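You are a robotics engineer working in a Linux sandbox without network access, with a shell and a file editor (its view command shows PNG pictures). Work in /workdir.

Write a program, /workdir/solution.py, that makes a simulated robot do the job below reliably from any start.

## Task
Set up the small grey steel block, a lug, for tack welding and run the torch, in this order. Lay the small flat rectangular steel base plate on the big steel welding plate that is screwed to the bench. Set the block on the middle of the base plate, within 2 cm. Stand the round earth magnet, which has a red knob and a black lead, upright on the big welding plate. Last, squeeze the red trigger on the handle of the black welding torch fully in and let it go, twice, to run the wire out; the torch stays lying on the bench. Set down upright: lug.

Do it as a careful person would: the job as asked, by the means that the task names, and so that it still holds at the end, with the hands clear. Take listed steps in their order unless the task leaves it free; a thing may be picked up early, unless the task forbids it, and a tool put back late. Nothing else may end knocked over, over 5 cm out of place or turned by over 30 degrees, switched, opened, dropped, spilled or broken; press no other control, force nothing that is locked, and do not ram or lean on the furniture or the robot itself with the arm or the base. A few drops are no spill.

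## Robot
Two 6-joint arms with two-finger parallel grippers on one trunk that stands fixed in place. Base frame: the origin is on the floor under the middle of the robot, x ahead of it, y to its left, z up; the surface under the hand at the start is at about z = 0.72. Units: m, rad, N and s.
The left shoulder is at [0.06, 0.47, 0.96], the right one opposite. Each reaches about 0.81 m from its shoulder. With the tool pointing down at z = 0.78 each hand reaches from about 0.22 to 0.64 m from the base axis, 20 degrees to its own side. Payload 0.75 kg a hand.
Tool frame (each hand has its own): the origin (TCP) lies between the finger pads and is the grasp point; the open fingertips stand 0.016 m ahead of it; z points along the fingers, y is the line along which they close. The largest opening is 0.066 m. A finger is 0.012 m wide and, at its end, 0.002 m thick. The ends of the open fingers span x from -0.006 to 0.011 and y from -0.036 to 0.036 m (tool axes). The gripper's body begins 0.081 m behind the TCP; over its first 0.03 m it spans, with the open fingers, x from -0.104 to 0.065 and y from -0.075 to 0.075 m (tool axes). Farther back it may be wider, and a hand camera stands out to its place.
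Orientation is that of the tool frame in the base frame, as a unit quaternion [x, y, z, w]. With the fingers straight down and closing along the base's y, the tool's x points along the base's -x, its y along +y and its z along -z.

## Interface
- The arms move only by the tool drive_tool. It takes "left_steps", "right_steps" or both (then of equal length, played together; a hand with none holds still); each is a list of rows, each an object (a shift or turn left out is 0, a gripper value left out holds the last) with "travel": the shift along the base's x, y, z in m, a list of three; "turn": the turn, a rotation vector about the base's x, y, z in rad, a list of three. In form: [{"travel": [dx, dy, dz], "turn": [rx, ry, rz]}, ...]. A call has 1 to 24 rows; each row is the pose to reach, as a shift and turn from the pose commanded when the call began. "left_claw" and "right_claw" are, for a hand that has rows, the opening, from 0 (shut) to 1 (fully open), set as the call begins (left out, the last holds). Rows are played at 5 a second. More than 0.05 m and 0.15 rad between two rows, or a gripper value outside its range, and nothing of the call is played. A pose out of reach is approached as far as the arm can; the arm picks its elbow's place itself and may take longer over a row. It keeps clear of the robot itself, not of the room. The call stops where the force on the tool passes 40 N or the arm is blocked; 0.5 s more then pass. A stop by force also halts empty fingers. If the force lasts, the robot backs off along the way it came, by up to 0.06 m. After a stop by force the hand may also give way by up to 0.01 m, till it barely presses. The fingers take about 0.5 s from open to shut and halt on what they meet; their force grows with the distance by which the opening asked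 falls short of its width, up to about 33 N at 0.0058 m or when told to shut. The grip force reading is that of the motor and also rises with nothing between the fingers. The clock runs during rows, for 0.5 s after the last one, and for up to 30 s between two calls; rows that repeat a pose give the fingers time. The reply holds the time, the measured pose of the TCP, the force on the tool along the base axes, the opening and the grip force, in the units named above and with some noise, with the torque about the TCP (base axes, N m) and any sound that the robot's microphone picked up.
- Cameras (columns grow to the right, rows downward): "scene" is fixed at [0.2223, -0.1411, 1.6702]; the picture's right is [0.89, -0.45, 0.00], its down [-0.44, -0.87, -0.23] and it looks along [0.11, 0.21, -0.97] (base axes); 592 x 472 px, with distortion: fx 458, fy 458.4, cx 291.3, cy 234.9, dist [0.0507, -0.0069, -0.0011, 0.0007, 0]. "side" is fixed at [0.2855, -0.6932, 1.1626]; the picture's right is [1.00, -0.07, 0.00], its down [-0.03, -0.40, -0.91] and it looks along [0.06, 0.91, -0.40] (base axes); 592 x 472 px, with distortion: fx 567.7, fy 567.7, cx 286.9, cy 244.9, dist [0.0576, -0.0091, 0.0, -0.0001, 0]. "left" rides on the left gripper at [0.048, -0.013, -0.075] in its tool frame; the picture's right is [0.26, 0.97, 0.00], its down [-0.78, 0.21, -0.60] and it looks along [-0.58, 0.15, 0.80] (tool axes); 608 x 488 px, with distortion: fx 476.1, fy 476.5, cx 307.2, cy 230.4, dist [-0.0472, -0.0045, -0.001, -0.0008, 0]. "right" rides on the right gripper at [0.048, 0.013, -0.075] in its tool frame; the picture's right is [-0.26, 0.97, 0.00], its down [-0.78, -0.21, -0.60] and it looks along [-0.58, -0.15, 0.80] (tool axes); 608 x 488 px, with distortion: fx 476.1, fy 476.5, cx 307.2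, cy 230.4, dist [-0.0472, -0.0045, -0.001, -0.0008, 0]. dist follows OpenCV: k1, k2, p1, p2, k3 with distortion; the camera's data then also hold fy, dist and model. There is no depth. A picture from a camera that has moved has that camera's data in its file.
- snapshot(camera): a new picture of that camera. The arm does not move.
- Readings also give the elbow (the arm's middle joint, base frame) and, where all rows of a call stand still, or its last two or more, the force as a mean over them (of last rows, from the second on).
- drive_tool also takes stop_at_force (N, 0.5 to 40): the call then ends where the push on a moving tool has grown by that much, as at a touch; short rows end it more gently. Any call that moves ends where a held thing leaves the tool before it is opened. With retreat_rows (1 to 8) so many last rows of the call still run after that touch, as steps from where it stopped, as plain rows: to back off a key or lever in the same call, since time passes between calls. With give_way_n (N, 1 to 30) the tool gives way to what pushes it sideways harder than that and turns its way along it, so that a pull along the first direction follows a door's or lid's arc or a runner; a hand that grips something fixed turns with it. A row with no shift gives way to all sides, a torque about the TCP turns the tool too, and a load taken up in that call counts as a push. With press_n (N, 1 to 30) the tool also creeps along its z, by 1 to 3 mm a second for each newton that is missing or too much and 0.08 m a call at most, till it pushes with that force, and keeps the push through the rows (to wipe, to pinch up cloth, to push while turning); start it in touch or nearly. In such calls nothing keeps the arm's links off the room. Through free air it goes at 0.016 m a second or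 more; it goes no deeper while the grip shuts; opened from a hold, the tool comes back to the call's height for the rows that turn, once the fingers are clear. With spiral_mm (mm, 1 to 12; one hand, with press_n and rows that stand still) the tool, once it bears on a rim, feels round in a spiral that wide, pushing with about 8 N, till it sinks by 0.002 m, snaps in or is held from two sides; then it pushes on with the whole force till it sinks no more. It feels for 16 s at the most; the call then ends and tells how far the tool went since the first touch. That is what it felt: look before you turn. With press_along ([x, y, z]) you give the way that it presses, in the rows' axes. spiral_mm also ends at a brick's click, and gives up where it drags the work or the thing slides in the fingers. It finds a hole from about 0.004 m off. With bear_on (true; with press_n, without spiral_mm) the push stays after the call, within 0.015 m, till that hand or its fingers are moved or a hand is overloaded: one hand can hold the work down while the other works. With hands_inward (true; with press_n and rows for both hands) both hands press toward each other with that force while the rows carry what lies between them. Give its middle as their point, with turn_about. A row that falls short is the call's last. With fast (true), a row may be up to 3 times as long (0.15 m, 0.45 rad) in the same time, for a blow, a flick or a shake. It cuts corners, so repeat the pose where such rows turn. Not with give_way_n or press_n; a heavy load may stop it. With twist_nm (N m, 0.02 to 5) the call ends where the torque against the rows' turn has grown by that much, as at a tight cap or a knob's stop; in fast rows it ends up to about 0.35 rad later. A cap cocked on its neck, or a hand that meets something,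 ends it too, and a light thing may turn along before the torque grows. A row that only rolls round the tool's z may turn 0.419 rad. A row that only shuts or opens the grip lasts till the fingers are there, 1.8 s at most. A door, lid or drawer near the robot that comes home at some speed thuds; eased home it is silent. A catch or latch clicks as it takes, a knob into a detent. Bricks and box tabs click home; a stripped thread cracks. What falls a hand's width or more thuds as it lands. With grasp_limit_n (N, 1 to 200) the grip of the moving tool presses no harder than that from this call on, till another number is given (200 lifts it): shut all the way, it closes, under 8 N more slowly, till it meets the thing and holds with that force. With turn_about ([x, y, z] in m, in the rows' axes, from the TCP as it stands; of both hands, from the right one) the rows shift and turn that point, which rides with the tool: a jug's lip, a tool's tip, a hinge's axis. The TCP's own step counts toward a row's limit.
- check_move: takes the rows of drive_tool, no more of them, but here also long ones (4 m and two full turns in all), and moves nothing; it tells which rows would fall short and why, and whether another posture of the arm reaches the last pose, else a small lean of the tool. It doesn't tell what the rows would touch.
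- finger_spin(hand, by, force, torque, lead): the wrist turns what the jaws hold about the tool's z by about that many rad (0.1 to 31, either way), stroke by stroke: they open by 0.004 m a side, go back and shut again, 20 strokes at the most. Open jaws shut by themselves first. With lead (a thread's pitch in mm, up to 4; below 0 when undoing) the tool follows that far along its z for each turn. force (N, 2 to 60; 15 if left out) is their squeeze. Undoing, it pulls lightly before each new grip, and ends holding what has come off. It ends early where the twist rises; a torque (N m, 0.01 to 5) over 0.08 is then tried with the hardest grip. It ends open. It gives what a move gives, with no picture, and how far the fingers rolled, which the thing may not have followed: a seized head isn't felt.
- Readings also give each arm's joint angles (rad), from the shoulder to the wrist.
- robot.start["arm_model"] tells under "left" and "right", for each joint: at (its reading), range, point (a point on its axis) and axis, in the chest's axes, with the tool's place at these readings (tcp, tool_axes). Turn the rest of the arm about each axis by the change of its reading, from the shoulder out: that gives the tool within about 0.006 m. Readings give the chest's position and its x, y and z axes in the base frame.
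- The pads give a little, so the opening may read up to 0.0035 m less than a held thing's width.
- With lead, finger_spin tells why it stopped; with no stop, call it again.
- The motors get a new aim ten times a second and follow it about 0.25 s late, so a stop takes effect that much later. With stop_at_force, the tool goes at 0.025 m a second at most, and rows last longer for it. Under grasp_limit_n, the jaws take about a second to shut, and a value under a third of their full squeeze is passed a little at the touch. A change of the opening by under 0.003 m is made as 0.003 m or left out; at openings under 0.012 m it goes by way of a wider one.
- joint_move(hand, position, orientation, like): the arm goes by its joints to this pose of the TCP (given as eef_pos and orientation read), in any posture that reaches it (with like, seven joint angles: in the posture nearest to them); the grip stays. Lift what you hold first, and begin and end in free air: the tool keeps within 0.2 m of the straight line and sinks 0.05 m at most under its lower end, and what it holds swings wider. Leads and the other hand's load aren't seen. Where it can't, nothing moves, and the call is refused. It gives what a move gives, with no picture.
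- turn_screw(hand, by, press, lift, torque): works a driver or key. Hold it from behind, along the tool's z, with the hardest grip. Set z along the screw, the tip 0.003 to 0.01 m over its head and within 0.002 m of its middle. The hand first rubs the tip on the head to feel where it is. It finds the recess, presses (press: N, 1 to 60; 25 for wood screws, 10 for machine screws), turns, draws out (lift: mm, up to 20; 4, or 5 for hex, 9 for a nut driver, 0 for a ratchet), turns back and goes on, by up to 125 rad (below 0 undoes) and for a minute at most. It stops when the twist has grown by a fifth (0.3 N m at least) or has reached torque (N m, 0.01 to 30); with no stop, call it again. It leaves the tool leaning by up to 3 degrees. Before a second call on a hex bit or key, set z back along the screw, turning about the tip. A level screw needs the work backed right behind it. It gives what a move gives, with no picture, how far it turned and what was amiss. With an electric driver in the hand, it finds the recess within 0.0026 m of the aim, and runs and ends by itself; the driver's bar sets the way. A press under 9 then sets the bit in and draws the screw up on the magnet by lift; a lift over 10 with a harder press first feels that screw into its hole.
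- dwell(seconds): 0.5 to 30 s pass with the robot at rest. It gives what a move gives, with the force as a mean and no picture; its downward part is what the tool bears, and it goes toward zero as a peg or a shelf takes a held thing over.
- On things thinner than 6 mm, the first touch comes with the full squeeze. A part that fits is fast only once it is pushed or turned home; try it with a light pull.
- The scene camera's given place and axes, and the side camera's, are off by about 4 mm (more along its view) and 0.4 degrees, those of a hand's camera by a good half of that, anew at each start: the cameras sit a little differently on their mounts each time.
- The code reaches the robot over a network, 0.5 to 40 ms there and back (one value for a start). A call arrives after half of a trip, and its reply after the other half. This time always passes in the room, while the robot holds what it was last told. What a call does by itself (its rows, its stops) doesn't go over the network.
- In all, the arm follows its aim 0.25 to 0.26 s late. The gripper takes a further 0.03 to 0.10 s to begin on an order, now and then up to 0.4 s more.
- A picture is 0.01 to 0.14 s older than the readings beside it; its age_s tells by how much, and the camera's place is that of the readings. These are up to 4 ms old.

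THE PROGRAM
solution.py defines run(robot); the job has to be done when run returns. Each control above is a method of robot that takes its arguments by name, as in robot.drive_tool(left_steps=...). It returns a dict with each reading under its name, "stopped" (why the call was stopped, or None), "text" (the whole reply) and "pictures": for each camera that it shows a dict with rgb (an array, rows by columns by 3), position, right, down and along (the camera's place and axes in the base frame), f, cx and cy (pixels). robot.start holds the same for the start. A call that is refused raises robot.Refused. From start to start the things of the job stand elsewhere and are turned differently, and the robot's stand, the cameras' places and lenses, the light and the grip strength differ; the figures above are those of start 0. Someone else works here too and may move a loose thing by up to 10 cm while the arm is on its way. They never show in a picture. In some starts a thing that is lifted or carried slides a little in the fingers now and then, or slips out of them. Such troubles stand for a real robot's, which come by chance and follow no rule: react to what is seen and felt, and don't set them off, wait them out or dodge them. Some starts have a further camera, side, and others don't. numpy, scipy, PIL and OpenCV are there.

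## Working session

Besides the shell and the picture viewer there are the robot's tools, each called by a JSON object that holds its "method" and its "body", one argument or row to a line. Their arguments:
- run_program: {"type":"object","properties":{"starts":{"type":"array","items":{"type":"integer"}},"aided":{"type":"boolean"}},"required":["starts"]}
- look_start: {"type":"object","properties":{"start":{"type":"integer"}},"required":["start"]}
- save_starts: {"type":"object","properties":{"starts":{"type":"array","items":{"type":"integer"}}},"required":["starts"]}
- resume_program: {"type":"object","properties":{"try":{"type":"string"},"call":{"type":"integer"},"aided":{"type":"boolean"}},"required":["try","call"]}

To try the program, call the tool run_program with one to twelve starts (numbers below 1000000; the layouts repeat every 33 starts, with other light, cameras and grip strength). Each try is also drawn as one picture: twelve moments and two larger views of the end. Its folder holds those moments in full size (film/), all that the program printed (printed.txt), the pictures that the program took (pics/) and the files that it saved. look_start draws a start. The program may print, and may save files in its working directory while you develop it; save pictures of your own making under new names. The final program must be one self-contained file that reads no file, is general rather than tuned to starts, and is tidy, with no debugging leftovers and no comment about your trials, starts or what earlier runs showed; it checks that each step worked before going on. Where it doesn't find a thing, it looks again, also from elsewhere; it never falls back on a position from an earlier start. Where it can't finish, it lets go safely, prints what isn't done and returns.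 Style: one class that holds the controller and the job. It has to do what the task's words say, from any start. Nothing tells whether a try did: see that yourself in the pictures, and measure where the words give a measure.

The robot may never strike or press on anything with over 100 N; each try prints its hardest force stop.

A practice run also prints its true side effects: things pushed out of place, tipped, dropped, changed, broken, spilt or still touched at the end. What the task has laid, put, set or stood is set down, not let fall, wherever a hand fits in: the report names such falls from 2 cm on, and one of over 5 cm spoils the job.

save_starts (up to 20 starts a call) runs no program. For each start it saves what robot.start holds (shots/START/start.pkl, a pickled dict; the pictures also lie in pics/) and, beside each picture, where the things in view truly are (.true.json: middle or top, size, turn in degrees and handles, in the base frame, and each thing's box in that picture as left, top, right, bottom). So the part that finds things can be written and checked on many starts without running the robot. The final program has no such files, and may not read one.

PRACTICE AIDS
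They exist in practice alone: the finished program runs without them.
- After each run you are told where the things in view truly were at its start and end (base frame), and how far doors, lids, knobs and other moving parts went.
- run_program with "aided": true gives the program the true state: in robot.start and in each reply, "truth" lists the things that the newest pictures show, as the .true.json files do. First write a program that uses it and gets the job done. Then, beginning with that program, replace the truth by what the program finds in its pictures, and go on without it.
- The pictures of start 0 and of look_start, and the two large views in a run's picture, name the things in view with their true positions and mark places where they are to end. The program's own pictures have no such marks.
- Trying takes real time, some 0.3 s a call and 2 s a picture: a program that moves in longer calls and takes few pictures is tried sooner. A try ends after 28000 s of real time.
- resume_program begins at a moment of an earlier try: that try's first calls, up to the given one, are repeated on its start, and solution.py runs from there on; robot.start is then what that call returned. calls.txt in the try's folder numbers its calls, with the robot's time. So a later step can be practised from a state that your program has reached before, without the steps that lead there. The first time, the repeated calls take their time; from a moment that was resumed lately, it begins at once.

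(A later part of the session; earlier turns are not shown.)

{"method": "run_program", "body": {
  "starts": [591,564,585,573,589,563,593,577,567,574,575,624]
}}

```text
start 591: the program ran to its end; ended at 423 s after 147 calls; force stops 0; side effects: none; picture: runs/076_start591/film.png
truly, at the start (base frame, m): steel base plate middle [0.219, 0.07, 0.724], turned 96.0 degrees; welding plate top [0.6, 0.19, 0.732], turned -90.0 degrees; steel lug middle [0.432, 0.099, 0.735], turned -8.0 degrees; steel base plate top top [0.219, 0.07, 0.728], turned 96.0 degrees; earth magnet middle [0.596, -0.078, 0.743], turned 170.0 degrees; torch trigger middle [0.494, -0.257, 0.735], slid to -0.0 (shut 0.0, open 0.005); welding torch middle [0.485, -0.236, 0.735], turned -90.0 degrees; drive wheel middle [0.7, -0.215, 0.85], turned to 0.0 degrees (shut 0.0, open 360.0); bench grinder start button middle [0.622, -0.299, 0.765], slid to -0.0 (shut 0.0, open 0.005); bench grinder stop button middle [0.622, -0.343, 0.765], slid to -0.0 (shut 0.0, open 0.005); pliers middle [0.602, 0.427, 0.728], turned 5.0 degrees; earth lead middle [0.591, -0.382, 0.727]
truly, at the end (base frame, m): steel base plate middle [0.534, 0.284, 0.736], turned 101.0 degrees; welding plate top [0.6, 0.19, 0.732], turned -90.0 degrees; steel lug middle [0.534, 0.286, 0.755], turned 11.0 degrees; steel base plate top top [0.534, 0.284, 0.74], turned 101.0 degrees; earth magnet middle [0.499, 0.06, 0.755], turned -154.0 degrees; torch trigger middle [0.492, -0.256, 0.735], slid to -0.0 (shut 0.0, open 0.005)
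truly, parts that move: torch trigger slides from 0 (shut) to 5 (open) mm: -0 at the start, -0 to 5.1 on the way, -0 at the end; drive wheel turns from 0 (shut) to 360 (open) degrees: 0 at the start, 0 to 0 on the way, 0 at the end; bench grinder start button slides from 0 (shut) to 5 (open) mm: -0 at the start, -0 to -0 on the way, -0 at the end; bench grinder stop button slides from 0 (shut) to 5 (open) mm: -0 at the start, -0 to -0 on the way, -0 at the end; welder power switch turns from 0 (shut) to 90 (open) degrees: 90 at the start, 90 to 90 on the way, 90 at the end; current dial turns from -60 (shut) to 60 (open) degrees: 0 at the start, 0 to 0 on the way, 0 at the end; trigger mode switch turns from 0 (shut) to 90 (open) degrees: 0 at the start, 0 to 0 on the way, 0 at the end
The job is done.

start 564: the program ran to its end; ended at 476 s after 171 calls; force stops 0; side effects: none; picture: runs/076_start564/film.png
truly, at the start (base frame, m): steel base plate middle [0.248, -0.032, 0.724], turned -63.0 degrees; welding plate top [0.55, 0.29, 0.732], turned -90.0 degrees; steel lug middle [0.389, 0.283, 0.735], turned 132.0 degrees; steel base plate top top [0.248, -0.032, 0.728], turned -63.0 degrees; earth magnet middle [0.567, 0.048, 0.743], turned -34.0 degrees; torch trigger middle [0.444, -0.157, 0.735], slid to -0.0 (shut 0.0, open 0.005); welding torch middle [0.435, -0.136, 0.735], turned -90.0 degrees; bench grinder start button middle [0.572, -0.199, 0.765], slid to -0.0 (shut 0.0, open 0.005); bench grinder stop button middle [0.572, -0.243, 0.765], slid to -0.0 (shut 0.0, open 0.005); drive wheel middle [0.65, -0.115, 0.85], turned to 0.0 degrees (shut 0.0, open 360.0); pliers middle [0.552, 0.527, 0.728], turned 5.0 degrees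; earth lead middle [0.568, -0.302, 0.727]; angle iron offcut middle [0.775, 0.2, 0.735], turned -96.0 degrees
truly, at the end (base frame, m): steel base plate middle [0.504, 0.365, 0.736], turned -79.0 degrees; welding plate top [0.55, 0.29, 0.732], turned -90.0 degrees; steel lug middle [0.503, 0.369, 0.755], turned 131.0 degrees; steel base plate top top [0.504, 0.365, 0.74], turned -79.0 degrees; earth magnet middle [0.55, 0.162, 0.755], turned -42.0 degrees; torch trigger middle [0.441, -0.156, 0.735], slid to -0.0 (shut 0.0, open 0.005)
truly, parts that move: torch trigger slides from 0 (shut) to 5 (open) mm: -0 at the start, -0 to 5.1 on the way, -0 at the end; bench grinder start button slides from 0 (shut) to 5 (open) mm: -0 at the start, -0 to -0 on the way, -0 at the end; bench grinder stop button slides from 0 (shut) to 5 (open) mm: -0 at the start, -0 to -0 on the way, -0 at the end; drive wheel turns from 0 (shut) to 360 (open) degrees: 0 at the start, 0 to 0 on the way, 0 at the end; welder power switch turns from 0 (shut) to 90 (open) degrees: 90 at the start, 90 to 90 on the way, 90 at the end; current dial turns from -60 (shut) to 60 (open) degrees: 0 at the start, 0 to 0 on the way, 0 at the end
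Setback: something is in the way of the left hand.
The job is done.

start 585: the program ran to its end; ended at 609 s after 222 calls; force stops 1, the hardest at 40 N; side effects: none; picture: runs/076_start585/film.png
truly, at the start (base frame, m): steel base plate middle [0.352, 0.091, 0.724], turned 48.0 degrees; welding plate top [0.55, 0.24, 0.732], turned -90.0 degrees; steel lug middle [0.371, 0.255, 0.735], turned -128.0 degrees; steel base plate top top [0.352, 0.091, 0.728], turned 48.0 degrees; earth magnet middle [0.567, -0.02, 0.743], turned -170.0 degrees; torch trigger middle [0.444, -0.206, 0.735], slid to -0.0 (shut 0.0, open 0.005); welding torch middle [0.435, -0.186, 0.735], turned -90.0 degrees; drive wheel middle [0.65, -0.165, 0.85], turned to 0.0 degrees (shut 0.0, open 360.0); bench grinder start button middle [0.572, -0.249, 0.765], slid to -0.0 (shut 0.0, open 0.005); bench grinder stop button middle [0.572, -0.293, 0.765], slid to -0.0 (shut 0.0, open 0.005); pliers middle [0.552, 0.477, 0.728], turned 5.0 degrees; earth lead middle [0.543, -0.338, 0.727]
truly, at the end (base frame, m): steel base plate middle [0.495, 0.305, 0.736], turned 49.0 degrees; welding plate top [0.55, 0.24, 0.732], turned -90.0 degrees; steel lug middle [0.491, 0.303, 0.755], turned 150.0 degrees; steel base plate top top [0.495, 0.305, 0.74], turned 49.0 degrees; earth magnet middle [0.465, 0.098, 0.755], turned -154.0 degrees; torch trigger middle [0.442, -0.206, 0.735], slid to -0.0 (shut 0.0, open 0.005)
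truly, parts that move: torch trigger slides from 0 (shut) to 5 (open) mm: -0 at the start, -0 to 5.1 on the way, -0 at the end; drive wheel turns from 0 (shut) to 360 (open) degrees: 0 at the start, 0 to 0 on the way, 0 at the end; bench grinder start button slides from 0 (shut) to 5 (open) mm: -0 at the start, -0 to -0 on the way, -0 at the end; bench grinder stop button slides from 0 (shut) to 5 (open) mm: -0 at the start, -0 to -0 on the way, -0 at the end; welder power switch turns from 0 (shut) to 90 (open) degrees: 90 at the start, 90 to 90 on the way, 90 at the end; current dial turns from -60 (shut) to 60 (open) degrees: 0 at the start, 0 to 0 on the way, 0 at the end; trigger mode switch turns from 0 (shut) to 90 (open) degrees: 0 at the start, 0 to 0 on the way, 0 at the end
Setback: the left hand stopped in row 7 (left hand): the held thing left the tool; the commanded pose is now the measured one.
Setback: the left hand stopped in row 24 (left hand): the force on the tool passed its limit at 40 N (the readings are from after the stop); the commanded pose is now the measured one.
The job is done.

start 573: the program ran to its end; ended at 557 s after 176 calls; force stops 1, the hardest at 40 N; side effects: none; picture: runs/076_start573/film.png
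truly, at the start (base frame, m): steel base plate middle [0.417, -0.311, 0.724], turned 9.0 degrees; welding plate top [0.7, -0.361, 0.732], turned -135.0 degrees; steel lug middle [0.417, -0.1, 0.735], turned 157.0 degrees; steel base plate top top [0.417, -0.311, 0.728], turned 9.0 degrees; earth magnet middle [0.483, -0.552, 0.743], turned 61.0 degrees; torch trigger middle [0.309, -0.601, 0.735], slid to -0.0 (shut 0.0, open 0.005); welding torch middle [0.318, -0.581, 0.735], turned -135.0 degrees; earth lead middle [0.326, -0.675, 0.753]; drive wheel middle [0.484, -0.718, 0.85], turned to 0.0 degrees (shut 0.0, open 360.0); bench grinder start button middle [0.37, -0.722, 0.765], slid to -0.0 (shut 0.0, open 0.005); bench grinder stop button middle [0.339, -0.753, 0.765], slid to -0.0 (shut 0.0, open 0.005)
truly, at the end (base frame, m): steel base plate middle [0.62, -0.355, 0.736], turned -140.0 degrees; welding plate top [0.7, -0.361, 0.732], turned -135.0 degrees; steel lug middle [0.621, -0.348, 0.755], turned 170.0 degrees; steel base plate top top [0.62, -0.355, 0.74], turned -140.0 degrees; earth magnet middle [0.645, -0.493, 0.755], turned 104.0 degrees; torch trigger middle [0.309, -0.601, 0.735], slid to -0.0 (shut 0.0, open 0.005)
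truly, parts that move: torch trigger slides from 0 (shut) to 5 (open) mm: -0 at the start, -0 to 5.1 on the way, -0 at the end; drive wheel turns from 0 (shut) to 360 (open) degrees: 0 at the start, 0 to 0 on the way, 0 at the end; bench grinder start button slides from 0 (shut) to 5 (open) mm: -0 at the start, -0 to -0 on the way, -0 at the end; bench grinder stop button slides from 0 (shut) to 5 (open) mm: -0 at the start, -0 to -0 on the way, -0 at the end; welder power switch turns from 0 (shut) to 90 (open) degrees: 90 at the start, 90 to 90 on the way, 90 at the end; current dial turns from -60 (shut) to 60 (open) degrees: 0 at the start, 0 to 0 on the way, 0 at the end; trigger mode switch turns from 0 (shut) to 90 (open) degrees: 0 at the start, 0 to 0 on the way, 0 at the end
The job is done.

start 589: the program ran to its end; ended at 510 s after 158 calls; force stops 0; side effects: none; picture: runs/076_start589/film.png
truly, at the start (base frame, m): steel base plate middle [0.286, -0.085, 0.724], turned -112.0 degrees; welding plate top [0.629, -0.219, 0.732], turned -135.0 degrees; steel lug middle [0.54, -0.001, 0.735], turned -25.0 degrees; steel base plate top top [0.286, -0.085, 0.728], turned -112.0 degrees; earth magnet middle [0.431, -0.443, 0.743], turned -178.0 degrees; torch trigger middle [0.239, -0.46, 0.735], slid to -0.0 (shut 0.0, open 0.005); drive wheel middle [0.414, -0.576, 0.85], turned to 0.0 degrees (shut 0.0, open 360.0); bench grinder start button middle [0.299, -0.581, 0.765], slid to -0.0 (shut 0.0, open 0.005); welding torch middle [0.247, -0.439, 0.735], turned -135.0 degrees; bench grinder stop button middle [0.268, -0.612, 0.765], slid to -0.0 (shut 0.0, open 0.005); quench pot middle [0.573, -0.608, 0.773], turned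 -135.0 degrees; earth lead middle [0.222, -0.622, 0.727]
truly, at the end (base frame, m): steel base plate middle [0.512, -0.193, 0.736], turned -21.0 degrees; welding plate top [0.629, -0.219, 0.732], turned -135.0 degrees; steel lug middle [0.511, -0.184, 0.755], turned -9.0 degrees; steel base plate top top [0.512, -0.193, 0.74], turned -21.0 degrees; earth magnet middle [0.529, -0.316, 0.755], turned -156.0 degrees; torch trigger middle [0.234, -0.455, 0.735], slid to -0.0 (shut 0.0, open 0.005); welding torch middle [0.242, -0.434, 0.735], turned -134.0 degrees
truly, parts that move: torch trigger slides from 0 (shut) to 5 (open) mm: -0 at the start, -0 to 5 on the way, -0 at the end; drive wheel turns from 0 (shut) to 360 (open) degrees: 0 at the start, 0 to 0 on the way, 0 at the end; bench grinder start button slides from 0 (shut) to 5 (open) mm: -0 at the start, -0 to -0 on the way, -0 at the end; bench grinder stop button slides from 0 (shut) to 5 (open) mm: -0 at the start, -0 to -0 on the way, -0 at the end; bench scale tare button slides from 0 (shut) to 2 (open) mm: -0 at the start, -0 to -0 on the way, -0 at the end; welder power switch turns from 0 (shut) to 90 (open) degrees: 90 at the start, 90 to 90 on the way, 90 at the end; current dial turns from -60 (shut) to 60 (open) degrees: 0 at the start, 0 to 0 on the way, 0 at the end
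Setback: the right hand stopped in row 7 (right hand): the held thing left the tool; the commanded pose is now the measured one.
Setback: the right hand stopped in row 24 (right hand): the held thing left the tool; the commanded pose is now the measured one.
The job is done.

start 563: the program ran to its end; ended at 772 s after 221 calls; force stops 0; side effects: none; picture: runs/076_start563/film.png
truly, at the start (base frame, m): steel base plate middle [0.274, 0.011, 0.724], turned 63.0 degrees; welding plate top [0.65, 0.24, 0.732], turned -90.0 degrees; steel lug middle [0.475, 0.136, 0.735], turned -140.0 degrees; steel base plate top top [0.274, 0.011, 0.728], turned 63.0 degrees; earth magnet middle [0.639, -0.097, 0.743], turned -10.0 degrees; torch trigger middle [0.544, -0.207, 0.735], slid to -0.0 (shut 0.0, open 0.005); welding torch middle [0.535, -0.186, 0.735], turned -90.0 degrees; bench grinder start button middle [0.672, -0.249, 0.765], slid to -0.0 (shut 0.0, open 0.005); earth lead middle [0.648, -0.276, 0.731]; bench grinder stop button middle [0.672, -0.293, 0.765], slid to -0.0 (shut 0.0, open 0.005); drive wheel middle [0.75, -0.165, 0.85], turned to 0.0 degrees (shut 0.0, open 360.0)
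truly, at the end (base frame, m): steel base plate middle [0.589, 0.332, 0.736], turned 135.0 degrees; welding plate top [0.65, 0.24, 0.732], turned -90.0 degrees; steel lug middle [0.601, 0.326, 0.755], turned -125.0 degrees; steel base plate top top [0.589, 0.332, 0.74], turned 135.0 degrees; earth magnet middle [0.57, 0.118, 0.755], turned -12.0 degrees; torch trigger middle [0.53, -0.208, 0.735], slid to -0.0 (shut 0.0, open 0.005)
truly, parts that move: torch trigger slides from 0 (shut) to 5 (open) mm: -0 at the start, -0 to 5.1 on the way, -0 at the end; bench grinder start button slides from 0 (shut) to 5 (open) mm: -0 at the start, -0 to -0 on the way, -0 at the end; bench grinder stop button slides from 0 (shut) to 5 (open) mm: -0 at the start, -0 to -0 on the way, -0 at the end; drive wheel turns from 0 (shut) to 360 (open) degrees: 0 at the start, 0 to 0 on the way, 0 at the end; bench scale tare button slides from 0 (shut) to 2 (open) mm: -0 at the start, -0 to -0 on the way, -0 at the end; welder power switch turns from 0 (shut) to 90 (open) degrees: 90 at the start, 90 to 90 on the way, 90 at the end
Setback: the right hand stopped in row 7 (right hand): the held thing left the tool; the commanded pose is now the measured one.
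The job is done.

start 593: the program ran to its end; ended at 525 s after 160 calls; force stops 1, the hardest at 40 N; side effects: none; picture: runs/076_start593/film.png
truly, at the start (base frame, m): steel base plate middle [0.347, 0.022, 0.724], turned 41.0 degrees; welding plate top [0.6, 0.19, 0.732], turned -90.0 degrees; steel lug middle [0.427, 0.219, 0.735], turned 29.0 degrees; steel base plate top top [0.347, 0.022, 0.728], turned 41.0 degrees; earth magnet middle [0.581, -0.082, 0.743], turned -93.0 degrees; torch trigger middle [0.494, -0.257, 0.735], slid to -0.0 (shut 0.0, open 0.005); welding torch middle [0.485, -0.236, 0.735], turned -90.0 degrees; bench grinder start button middle [0.622, -0.299, 0.765], slid to -0.0 (shut 0.0, open 0.005); drive wheel middle [0.7, -0.215, 0.85], turned to 0.0 degrees (shut 0.0, open 360.0); bench grinder stop button middle [0.622, -0.343, 0.765], slid to -0.0 (shut 0.0, open 0.005); earth lead middle [0.564, -0.404, 0.739]
truly, at the end (base frame, m): steel base plate middle [0.536, 0.277, 0.736], turned 43.0 degrees; welding plate top [0.6, 0.19, 0.732], turned -90.0 degrees; steel lug middle [0.544, 0.279, 0.755], turned 23.0 degrees; steel base plate top top [0.536, 0.277, 0.74], turned 43.0 degrees; earth magnet middle [0.502, 0.048, 0.755], turned -56.0 degrees; torch trigger middle [0.49, -0.257, 0.735], slid to -0.0 (shut 0.0, open 0.005)
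truly, parts that move: torch trigger slides from 0 (shut) to 5 (open) mm: -0 at the start, -0 to 5.1 on the way, -0 at the end; bench grinder start button slides from 0 (shut) to 5 (open) mm: -0 at the start, -0 to -0 on the way, -0 at the end; drive wheel turns from 0 (shut) to 360 (open) degrees: 0 at the start, 0 to 0 on the way, 0 at the end; bench grinder stop button slides from 0 (shut) to 5 (open) mm: -0 at the start, -0 to -0 on the way, -0 at the end; bench scale tare button slides from 0 (shut) to 2 (open) mm: -0 at the start, -0 to -0 on the way, -0 at the end
Setback: the hand does not see the thing as it was.
The job is done.

start 577: the program ran to its end; ended at 859 s after 286 calls; force stops 0; side effects: none; picture: runs/076_start577/film.png
truly, at the start (base frame, m): steel base plate middle [0.286, 0.053, 0.724], turned -86.0 degrees; welding plate top [0.65, 0.24, 0.732], turned -90.0 degrees; steel lug middle [0.427, 0.246, 0.735], turned 153.0 degrees; steel base plate top top [0.286, 0.053, 0.728], turned -86.0 degrees; earth magnet middle [0.624, -0.145, 0.743], turned -90.0 degrees; torch trigger middle [0.544, -0.207, 0.735], slid to -0.0 (shut 0.0, open 0.005); welding torch middle [0.535, -0.186, 0.735], turned -90.0 degrees; bench grinder start button middle [0.672, -0.249, 0.765], slid to -0.0 (shut 0.0, open 0.005); drive wheel middle [0.75, -0.165, 0.85], turned to 0.0 degrees (shut 0.0, open 360.0); bench grinder stop button middle [0.672, -0.293, 0.765], slid to -0.0 (shut 0.0, open 0.005); earth lead middle [0.646, -0.345, 0.74]
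truly, at the end (base frame, m): steel base plate middle [0.601, 0.34, 0.736], turned -39.0 degrees; welding plate top [0.65, 0.24, 0.732], turned -90.0 degrees; steel lug middle [0.6, 0.34, 0.755], turned 90.0 degrees; steel base plate top top [0.601, 0.34, 0.74], turned -39.0 degrees; earth magnet middle [0.584, 0.133, 0.755], turned -73.0 degrees; torch trigger middle [0.531, -0.207, 0.735], slid to -0.0 (shut 0.0, open 0.005)
truly, parts that move: torch trigger slides from 0 (shut) to 5 (open) mm: -0 at the start, -0 to 5 on the way, -0 at the end; bench grinder start button slides from 0 (shut) to 5 (open) mm: -0 at the start, -0 to -0 on the way, -0 at the end; drive wheel turns from 0 (shut) to 360 (open) degrees: 0 at the start, 0 to 0 on the way, 0 at the end; bench grinder stop button slides from 0 (shut) to 5 (open) mm: -0 at the start, -0 to -0 on the way, -0 at the end; bench scale tare button slides from 0 (shut) to 2 (open) mm: -0 at the start, -0 to -0 on the way, -0 at the end; welder power switch turns from 0 (shut) to 90 (open) degrees: 90 at the start, 90 to 90 on the way, 90 at the end; current dial turns from -60 (shut) to 60 (open) degrees: 0 at the start, 0 to 0 on the way, 0 at the end; trigger mode switch turns from 0 (shut) to 90 (open) degrees: 0 at the start, 0 to 0 on the way, 0 at the end
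Setback: the hand does not see the thing as it was.
Setback: the left hand stopped in row 5 (left hand): the held thing left the tool; the commanded pose is now the measured one.
Setback: the left hand stopped in row 10 (left hand): the held thing left the tool; the commanded pose is now the measured one.
Setback: the left hand stopped in row 8 (left hand): the held thing left the tool; the commanded pose is now the measured one.
Setback: the left hand stopped in row 7 (left hand): the held thing left the tool; the commanded pose is now the measured one.
Setback: the left hand stopped in row 7 (left hand): the held thing left the tool; the commanded pose is now the measured one.
The job is done.

start 567: the program ran to its end; ended at 336 s after 121 calls; force stops 0; side effects: none; picture: runs/076_start567/film.png
truly, at the start (base frame, m): steel base plate middle [0.302, 0.034, 0.724], turned 116.0 degrees; welding plate top [0.55, 0.24, 0.732], turned -90.0 degrees; steel lug middle [0.289, 0.268, 0.735], turned 158.0 degrees; steel base plate top top [0.302, 0.034, 0.728], turned 116.0 degrees; earth magnet middle [0.578, -0.012, 0.743], turned -68.0 degrees; torch trigger middle [0.444, -0.207, 0.735], slid to -0.0 (shut 0.0, open 0.005); welding torch middle [0.435, -0.186, 0.735], turned -90.0 degrees; drive wheel middle [0.65, -0.165, 0.85], turned to 0.0 degrees (shut 0.0, open 360.0); bench grinder start button middle [0.572, -0.249, 0.765], slid to -0.0 (shut 0.0, open 0.005); pliers middle [0.552, 0.477, 0.728], turned 5.0 degrees; bench grinder stop button middle [0.572, -0.293, 0.765], slid to -0.0 (shut 0.0, open 0.005); earth lead middle [0.551, -0.362, 0.727]; angle iron offcut middle [0.775, 0.15, 0.735], turned -96.0 degrees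; wire brush middle [0.535, 0.565, 0.74], turned 0.0 degrees
truly, at the end (base frame, m): steel base plate middle [0.489, 0.318, 0.736], turned 123.0 degrees; welding plate top [0.55, 0.24, 0.732], turned -90.0 degrees; steel lug middle [0.484, 0.324, 0.755], turned 173.0 degrees; steel base plate top top [0.489, 0.318, 0.74], turned 123.0 degrees; earth magnet middle [0.471, 0.114, 0.755], turned -77.0 degrees; torch trigger middle [0.44, -0.207, 0.735], slid to -0.0 (shut 0.0, open 0.005)
truly, parts that move: torch trigger slides from 0 (shut) to 5 (open) mm: -0 at the start, -0 to 5.1 on the way, -0 at the end; drive wheel turns from 0 (shut) to 360 (open) degrees: 0 at the start, 0 to 0 on the way, 0 at the end; bench grinder start button slides from 0 (shut) to 5 (open) mm: -0 at the start, -0 to -0 on the way, -0 at the end; bench grinder stop button slides from 0 (shut) to 5 (open) mm: -0 at the start, -0 to -0 on the way, -0 at the end; bench scale tare button slides from 0 (shut) to 2 (open) mm: -0 at the start, -0 to -0 on the way, -0 at the end
The job is done.

start 574: the program ran to its end; ended at 478 s after 169 calls; force stops 1, the hardest at 40 N; side effects: none; picture: runs/076_start574/film.png
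truly, at the start (base frame, m): steel base plate middle [0.285, -0.126, 0.724], turned -15.0 degrees; welding plate top [0.55, 0.24, 0.732], turned -90.0 degrees; steel lug middle [0.345, 0.262, 0.735], turned -109.0 degrees; steel base plate top top [0.285, -0.126, 0.728], turned -15.0 degrees; earth magnet middle [0.553, 0.005, 0.743], turned 6.0 degrees; torch trigger middle [0.444, -0.207, 0.735], slid to -0.0 (shut 0.0, open 0.005); welding torch middle [0.435, -0.186, 0.735], turned -90.0 degrees; drive wheel middle [0.65, -0.165, 0.85], turned to 0.0 degrees (shut 0.0, open 360.0); bench grinder start button middle [0.572, -0.249, 0.765], slid to -0.0 (shut 0.0, open 0.005); bench grinder stop button middle [0.572, -0.293, 0.765], slid to -0.0 (shut 0.0, open 0.005); pliers middle [0.552, 0.477, 0.728], turned 5.0 degrees
truly, at the end (base frame, m): steel base plate middle [0.508, 0.308, 0.736], turned 51.0 degrees; welding plate top [0.55, 0.24, 0.732], turned -90.0 degrees; steel lug middle [0.516, 0.311, 0.755], turned -110.0 degrees; steel base plate top top [0.508, 0.308, 0.74], turned 51.0 degrees; earth magnet middle [0.502, 0.095, 0.755], turned -14.0 degrees; torch trigger middle [0.443, -0.206, 0.735], slid to -0.0 (shut 0.0, open 0.005)
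truly, parts that move: torch trigger slides from 0 (shut) to 5 (open) mm: -0 at the start, -0 to 5.1 on the way, -0 at the end; drive wheel turns from 0 (shut) to 360 (open) degrees: 0 at the start, 0 to 0 on the way, 0 at the end; bench grinder start button slides from 0 (shut) to 5 (open) mm: -0 at the start, -0 to -0 on the way, -0 at the end; bench grinder stop button slides from 0 (shut) to 5 (open) mm: -0 at the start, -0 to -0 on the way, -0 at the end
Setback: the right hand stopped in row 4 (right hand): the held thing left the tool; the commanded pose is now the measured one.
The job is done.

start 575: the program ran to its end; ended at 938 s after 294 calls; force stops 1, the hardest at 40 N; side effects: none; picture: runs/076_start575/film.png
truly, at the start (base frame, m): steel base plate middle [0.269, -0.064, 0.724], turned 62.0 degrees; welding plate top [0.6, 0.29, 0.732], turned -90.0 degrees; steel lug middle [0.346, 0.179, 0.735], turned -171.0 degrees; steel base plate top top [0.269, -0.064, 0.728], turned 62.0 degrees; earth magnet middle [0.6, -0.049, 0.743], turned -21.0 degrees; torch trigger middle [0.494, -0.157, 0.735], slid to -0.0 (shut 0.0, open 0.005); welding torch middle [0.485, -0.136, 0.735], turned -90.0 degrees; bench grinder start button middle [0.622, -0.199, 0.765], slid to -0.0 (shut 0.0, open 0.005); drive wheel middle [0.7, -0.115, 0.85], turned to 0.0 degrees (shut 0.0, open 360.0); earth lead middle [0.603, -0.232, 0.738]; bench grinder stop button middle [0.622, -0.243, 0.765], slid to -0.0 (shut 0.0, open 0.005); pliers middle [0.602, 0.527, 0.728], turned 5.0 degrees
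truly, at the end (base frame, m): steel base plate middle [0.541, 0.356, 0.736], turned 77.0 degrees; welding plate top [0.6, 0.29, 0.732], turned -90.0 degrees; steel lug middle [0.542, 0.351, 0.755], turned -172.0 degrees; steel base plate top top [0.541, 0.356, 0.74], turned 77.0 degrees; earth magnet middle [0.542, 0.164, 0.755], turned 16.0 degrees; torch trigger middle [0.491, -0.157, 0.735], slid to -0.0 (shut 0.0, open 0.005)
truly, parts that move: torch trigger slides from 0 (shut) to 5 (open) mm: -0 at the start, -0 to 5 on the way, -0 at the end; bench grinder start button slides from 0 (shut) to 5 (open) mm: -0 at the start, -0 to -0 on the way, -0 at the end; drive wheel turns from 0 (shut) to 360 (open) degrees: 0 at the start, 0 to 0 on the way, 0 at the end; bench grinder stop button slides from 0 (shut) to 5 (open) mm: -0 at the start, -0 to -0 on the way, -0 at the end; welder power switch turns from 0 (shut) to 90 (open) degrees: 90 at the start, 90 to 90 on the way, 90 at the end; current dial turns from -60 (shut) to 60 (open) degrees: 0 at the start, 0 to 0 on the way, 0 at the end
Setback: the hand does not see the thing as it was.
Setback: the hand does not see the thing as it was.
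The job is done.

start 624: the program ran to its end; ended at 462 s after 156 calls; force stops 0; side effects: none; picture: runs/076_start624/film.png
truly, at the start (base frame, m): steel base plate middle [0.219, 0.07, 0.724], turned 96.0 degrees; welding plate top [0.6, 0.19, 0.732], turned -90.0 degrees; steel lug middle [0.432, 0.099, 0.735], turned -8.0 degrees; steel base plate top top [0.219, 0.07, 0.728], turned 96.0 degrees; earth magnet middle [0.596, -0.078, 0.743], turned 170.0 degrees; torch trigger middle [0.494, -0.256, 0.735], slid to -0.0 (shut 0.0, open 0.005); welding torch middle [0.485, -0.236, 0.735], turned -90.0 degrees; drive wheel middle [0.7, -0.215, 0.85], turned to 0.0 degrees (shut 0.0, open 360.0); bench grinder start button middle [0.622, -0.299, 0.765], slid to -0.0 (shut 0.0, open 0.005); bench grinder stop button middle [0.622, -0.343, 0.765], slid to -0.0 (shut 0.0, open 0.005); earth lead middle [0.591, -0.382, 0.727]
truly, at the end (base frame, m): steel base plate middle [0.541, 0.29, 0.736], turned 101.0 degrees; welding plate top [0.6, 0.19, 0.732], turned -90.0 degrees; steel lug middle [0.546, 0.291, 0.755], turned 11.0 degrees; steel base plate top top [0.541, 0.29, 0.74], turned 101.0 degrees; earth magnet middle [0.499, 0.058, 0.755], turned -152.0 degrees; torch trigger middle [0.493, -0.257, 0.735], slid to -0.0 (shut 0.0, open 0.005)
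truly, parts that move: torch trigger slides from 0 (shut) to 5 (open) mm: -0 at the start, -0 to 5.1 on the way, -0 at the end; drive wheel turns from 0 (shut) to 360 (open) degrees: 0 at the start, 0 to 0 on the way, 0 at the end; bench grinder start button slides from 0 (shut) to 5 (open) mm: -0 at the start, -0 to -0 on the way, -0 at the end; bench grinder stop button slides from 0 (shut) to 5 (open) mm: -0 at the start, -0 to -0 on the way, -0 at the end; bench scale tare button slides from 0 (shut) to 2 (open) mm: -0 at the start, -0 to -0 on the way, -0 at the end
The job is done.
```

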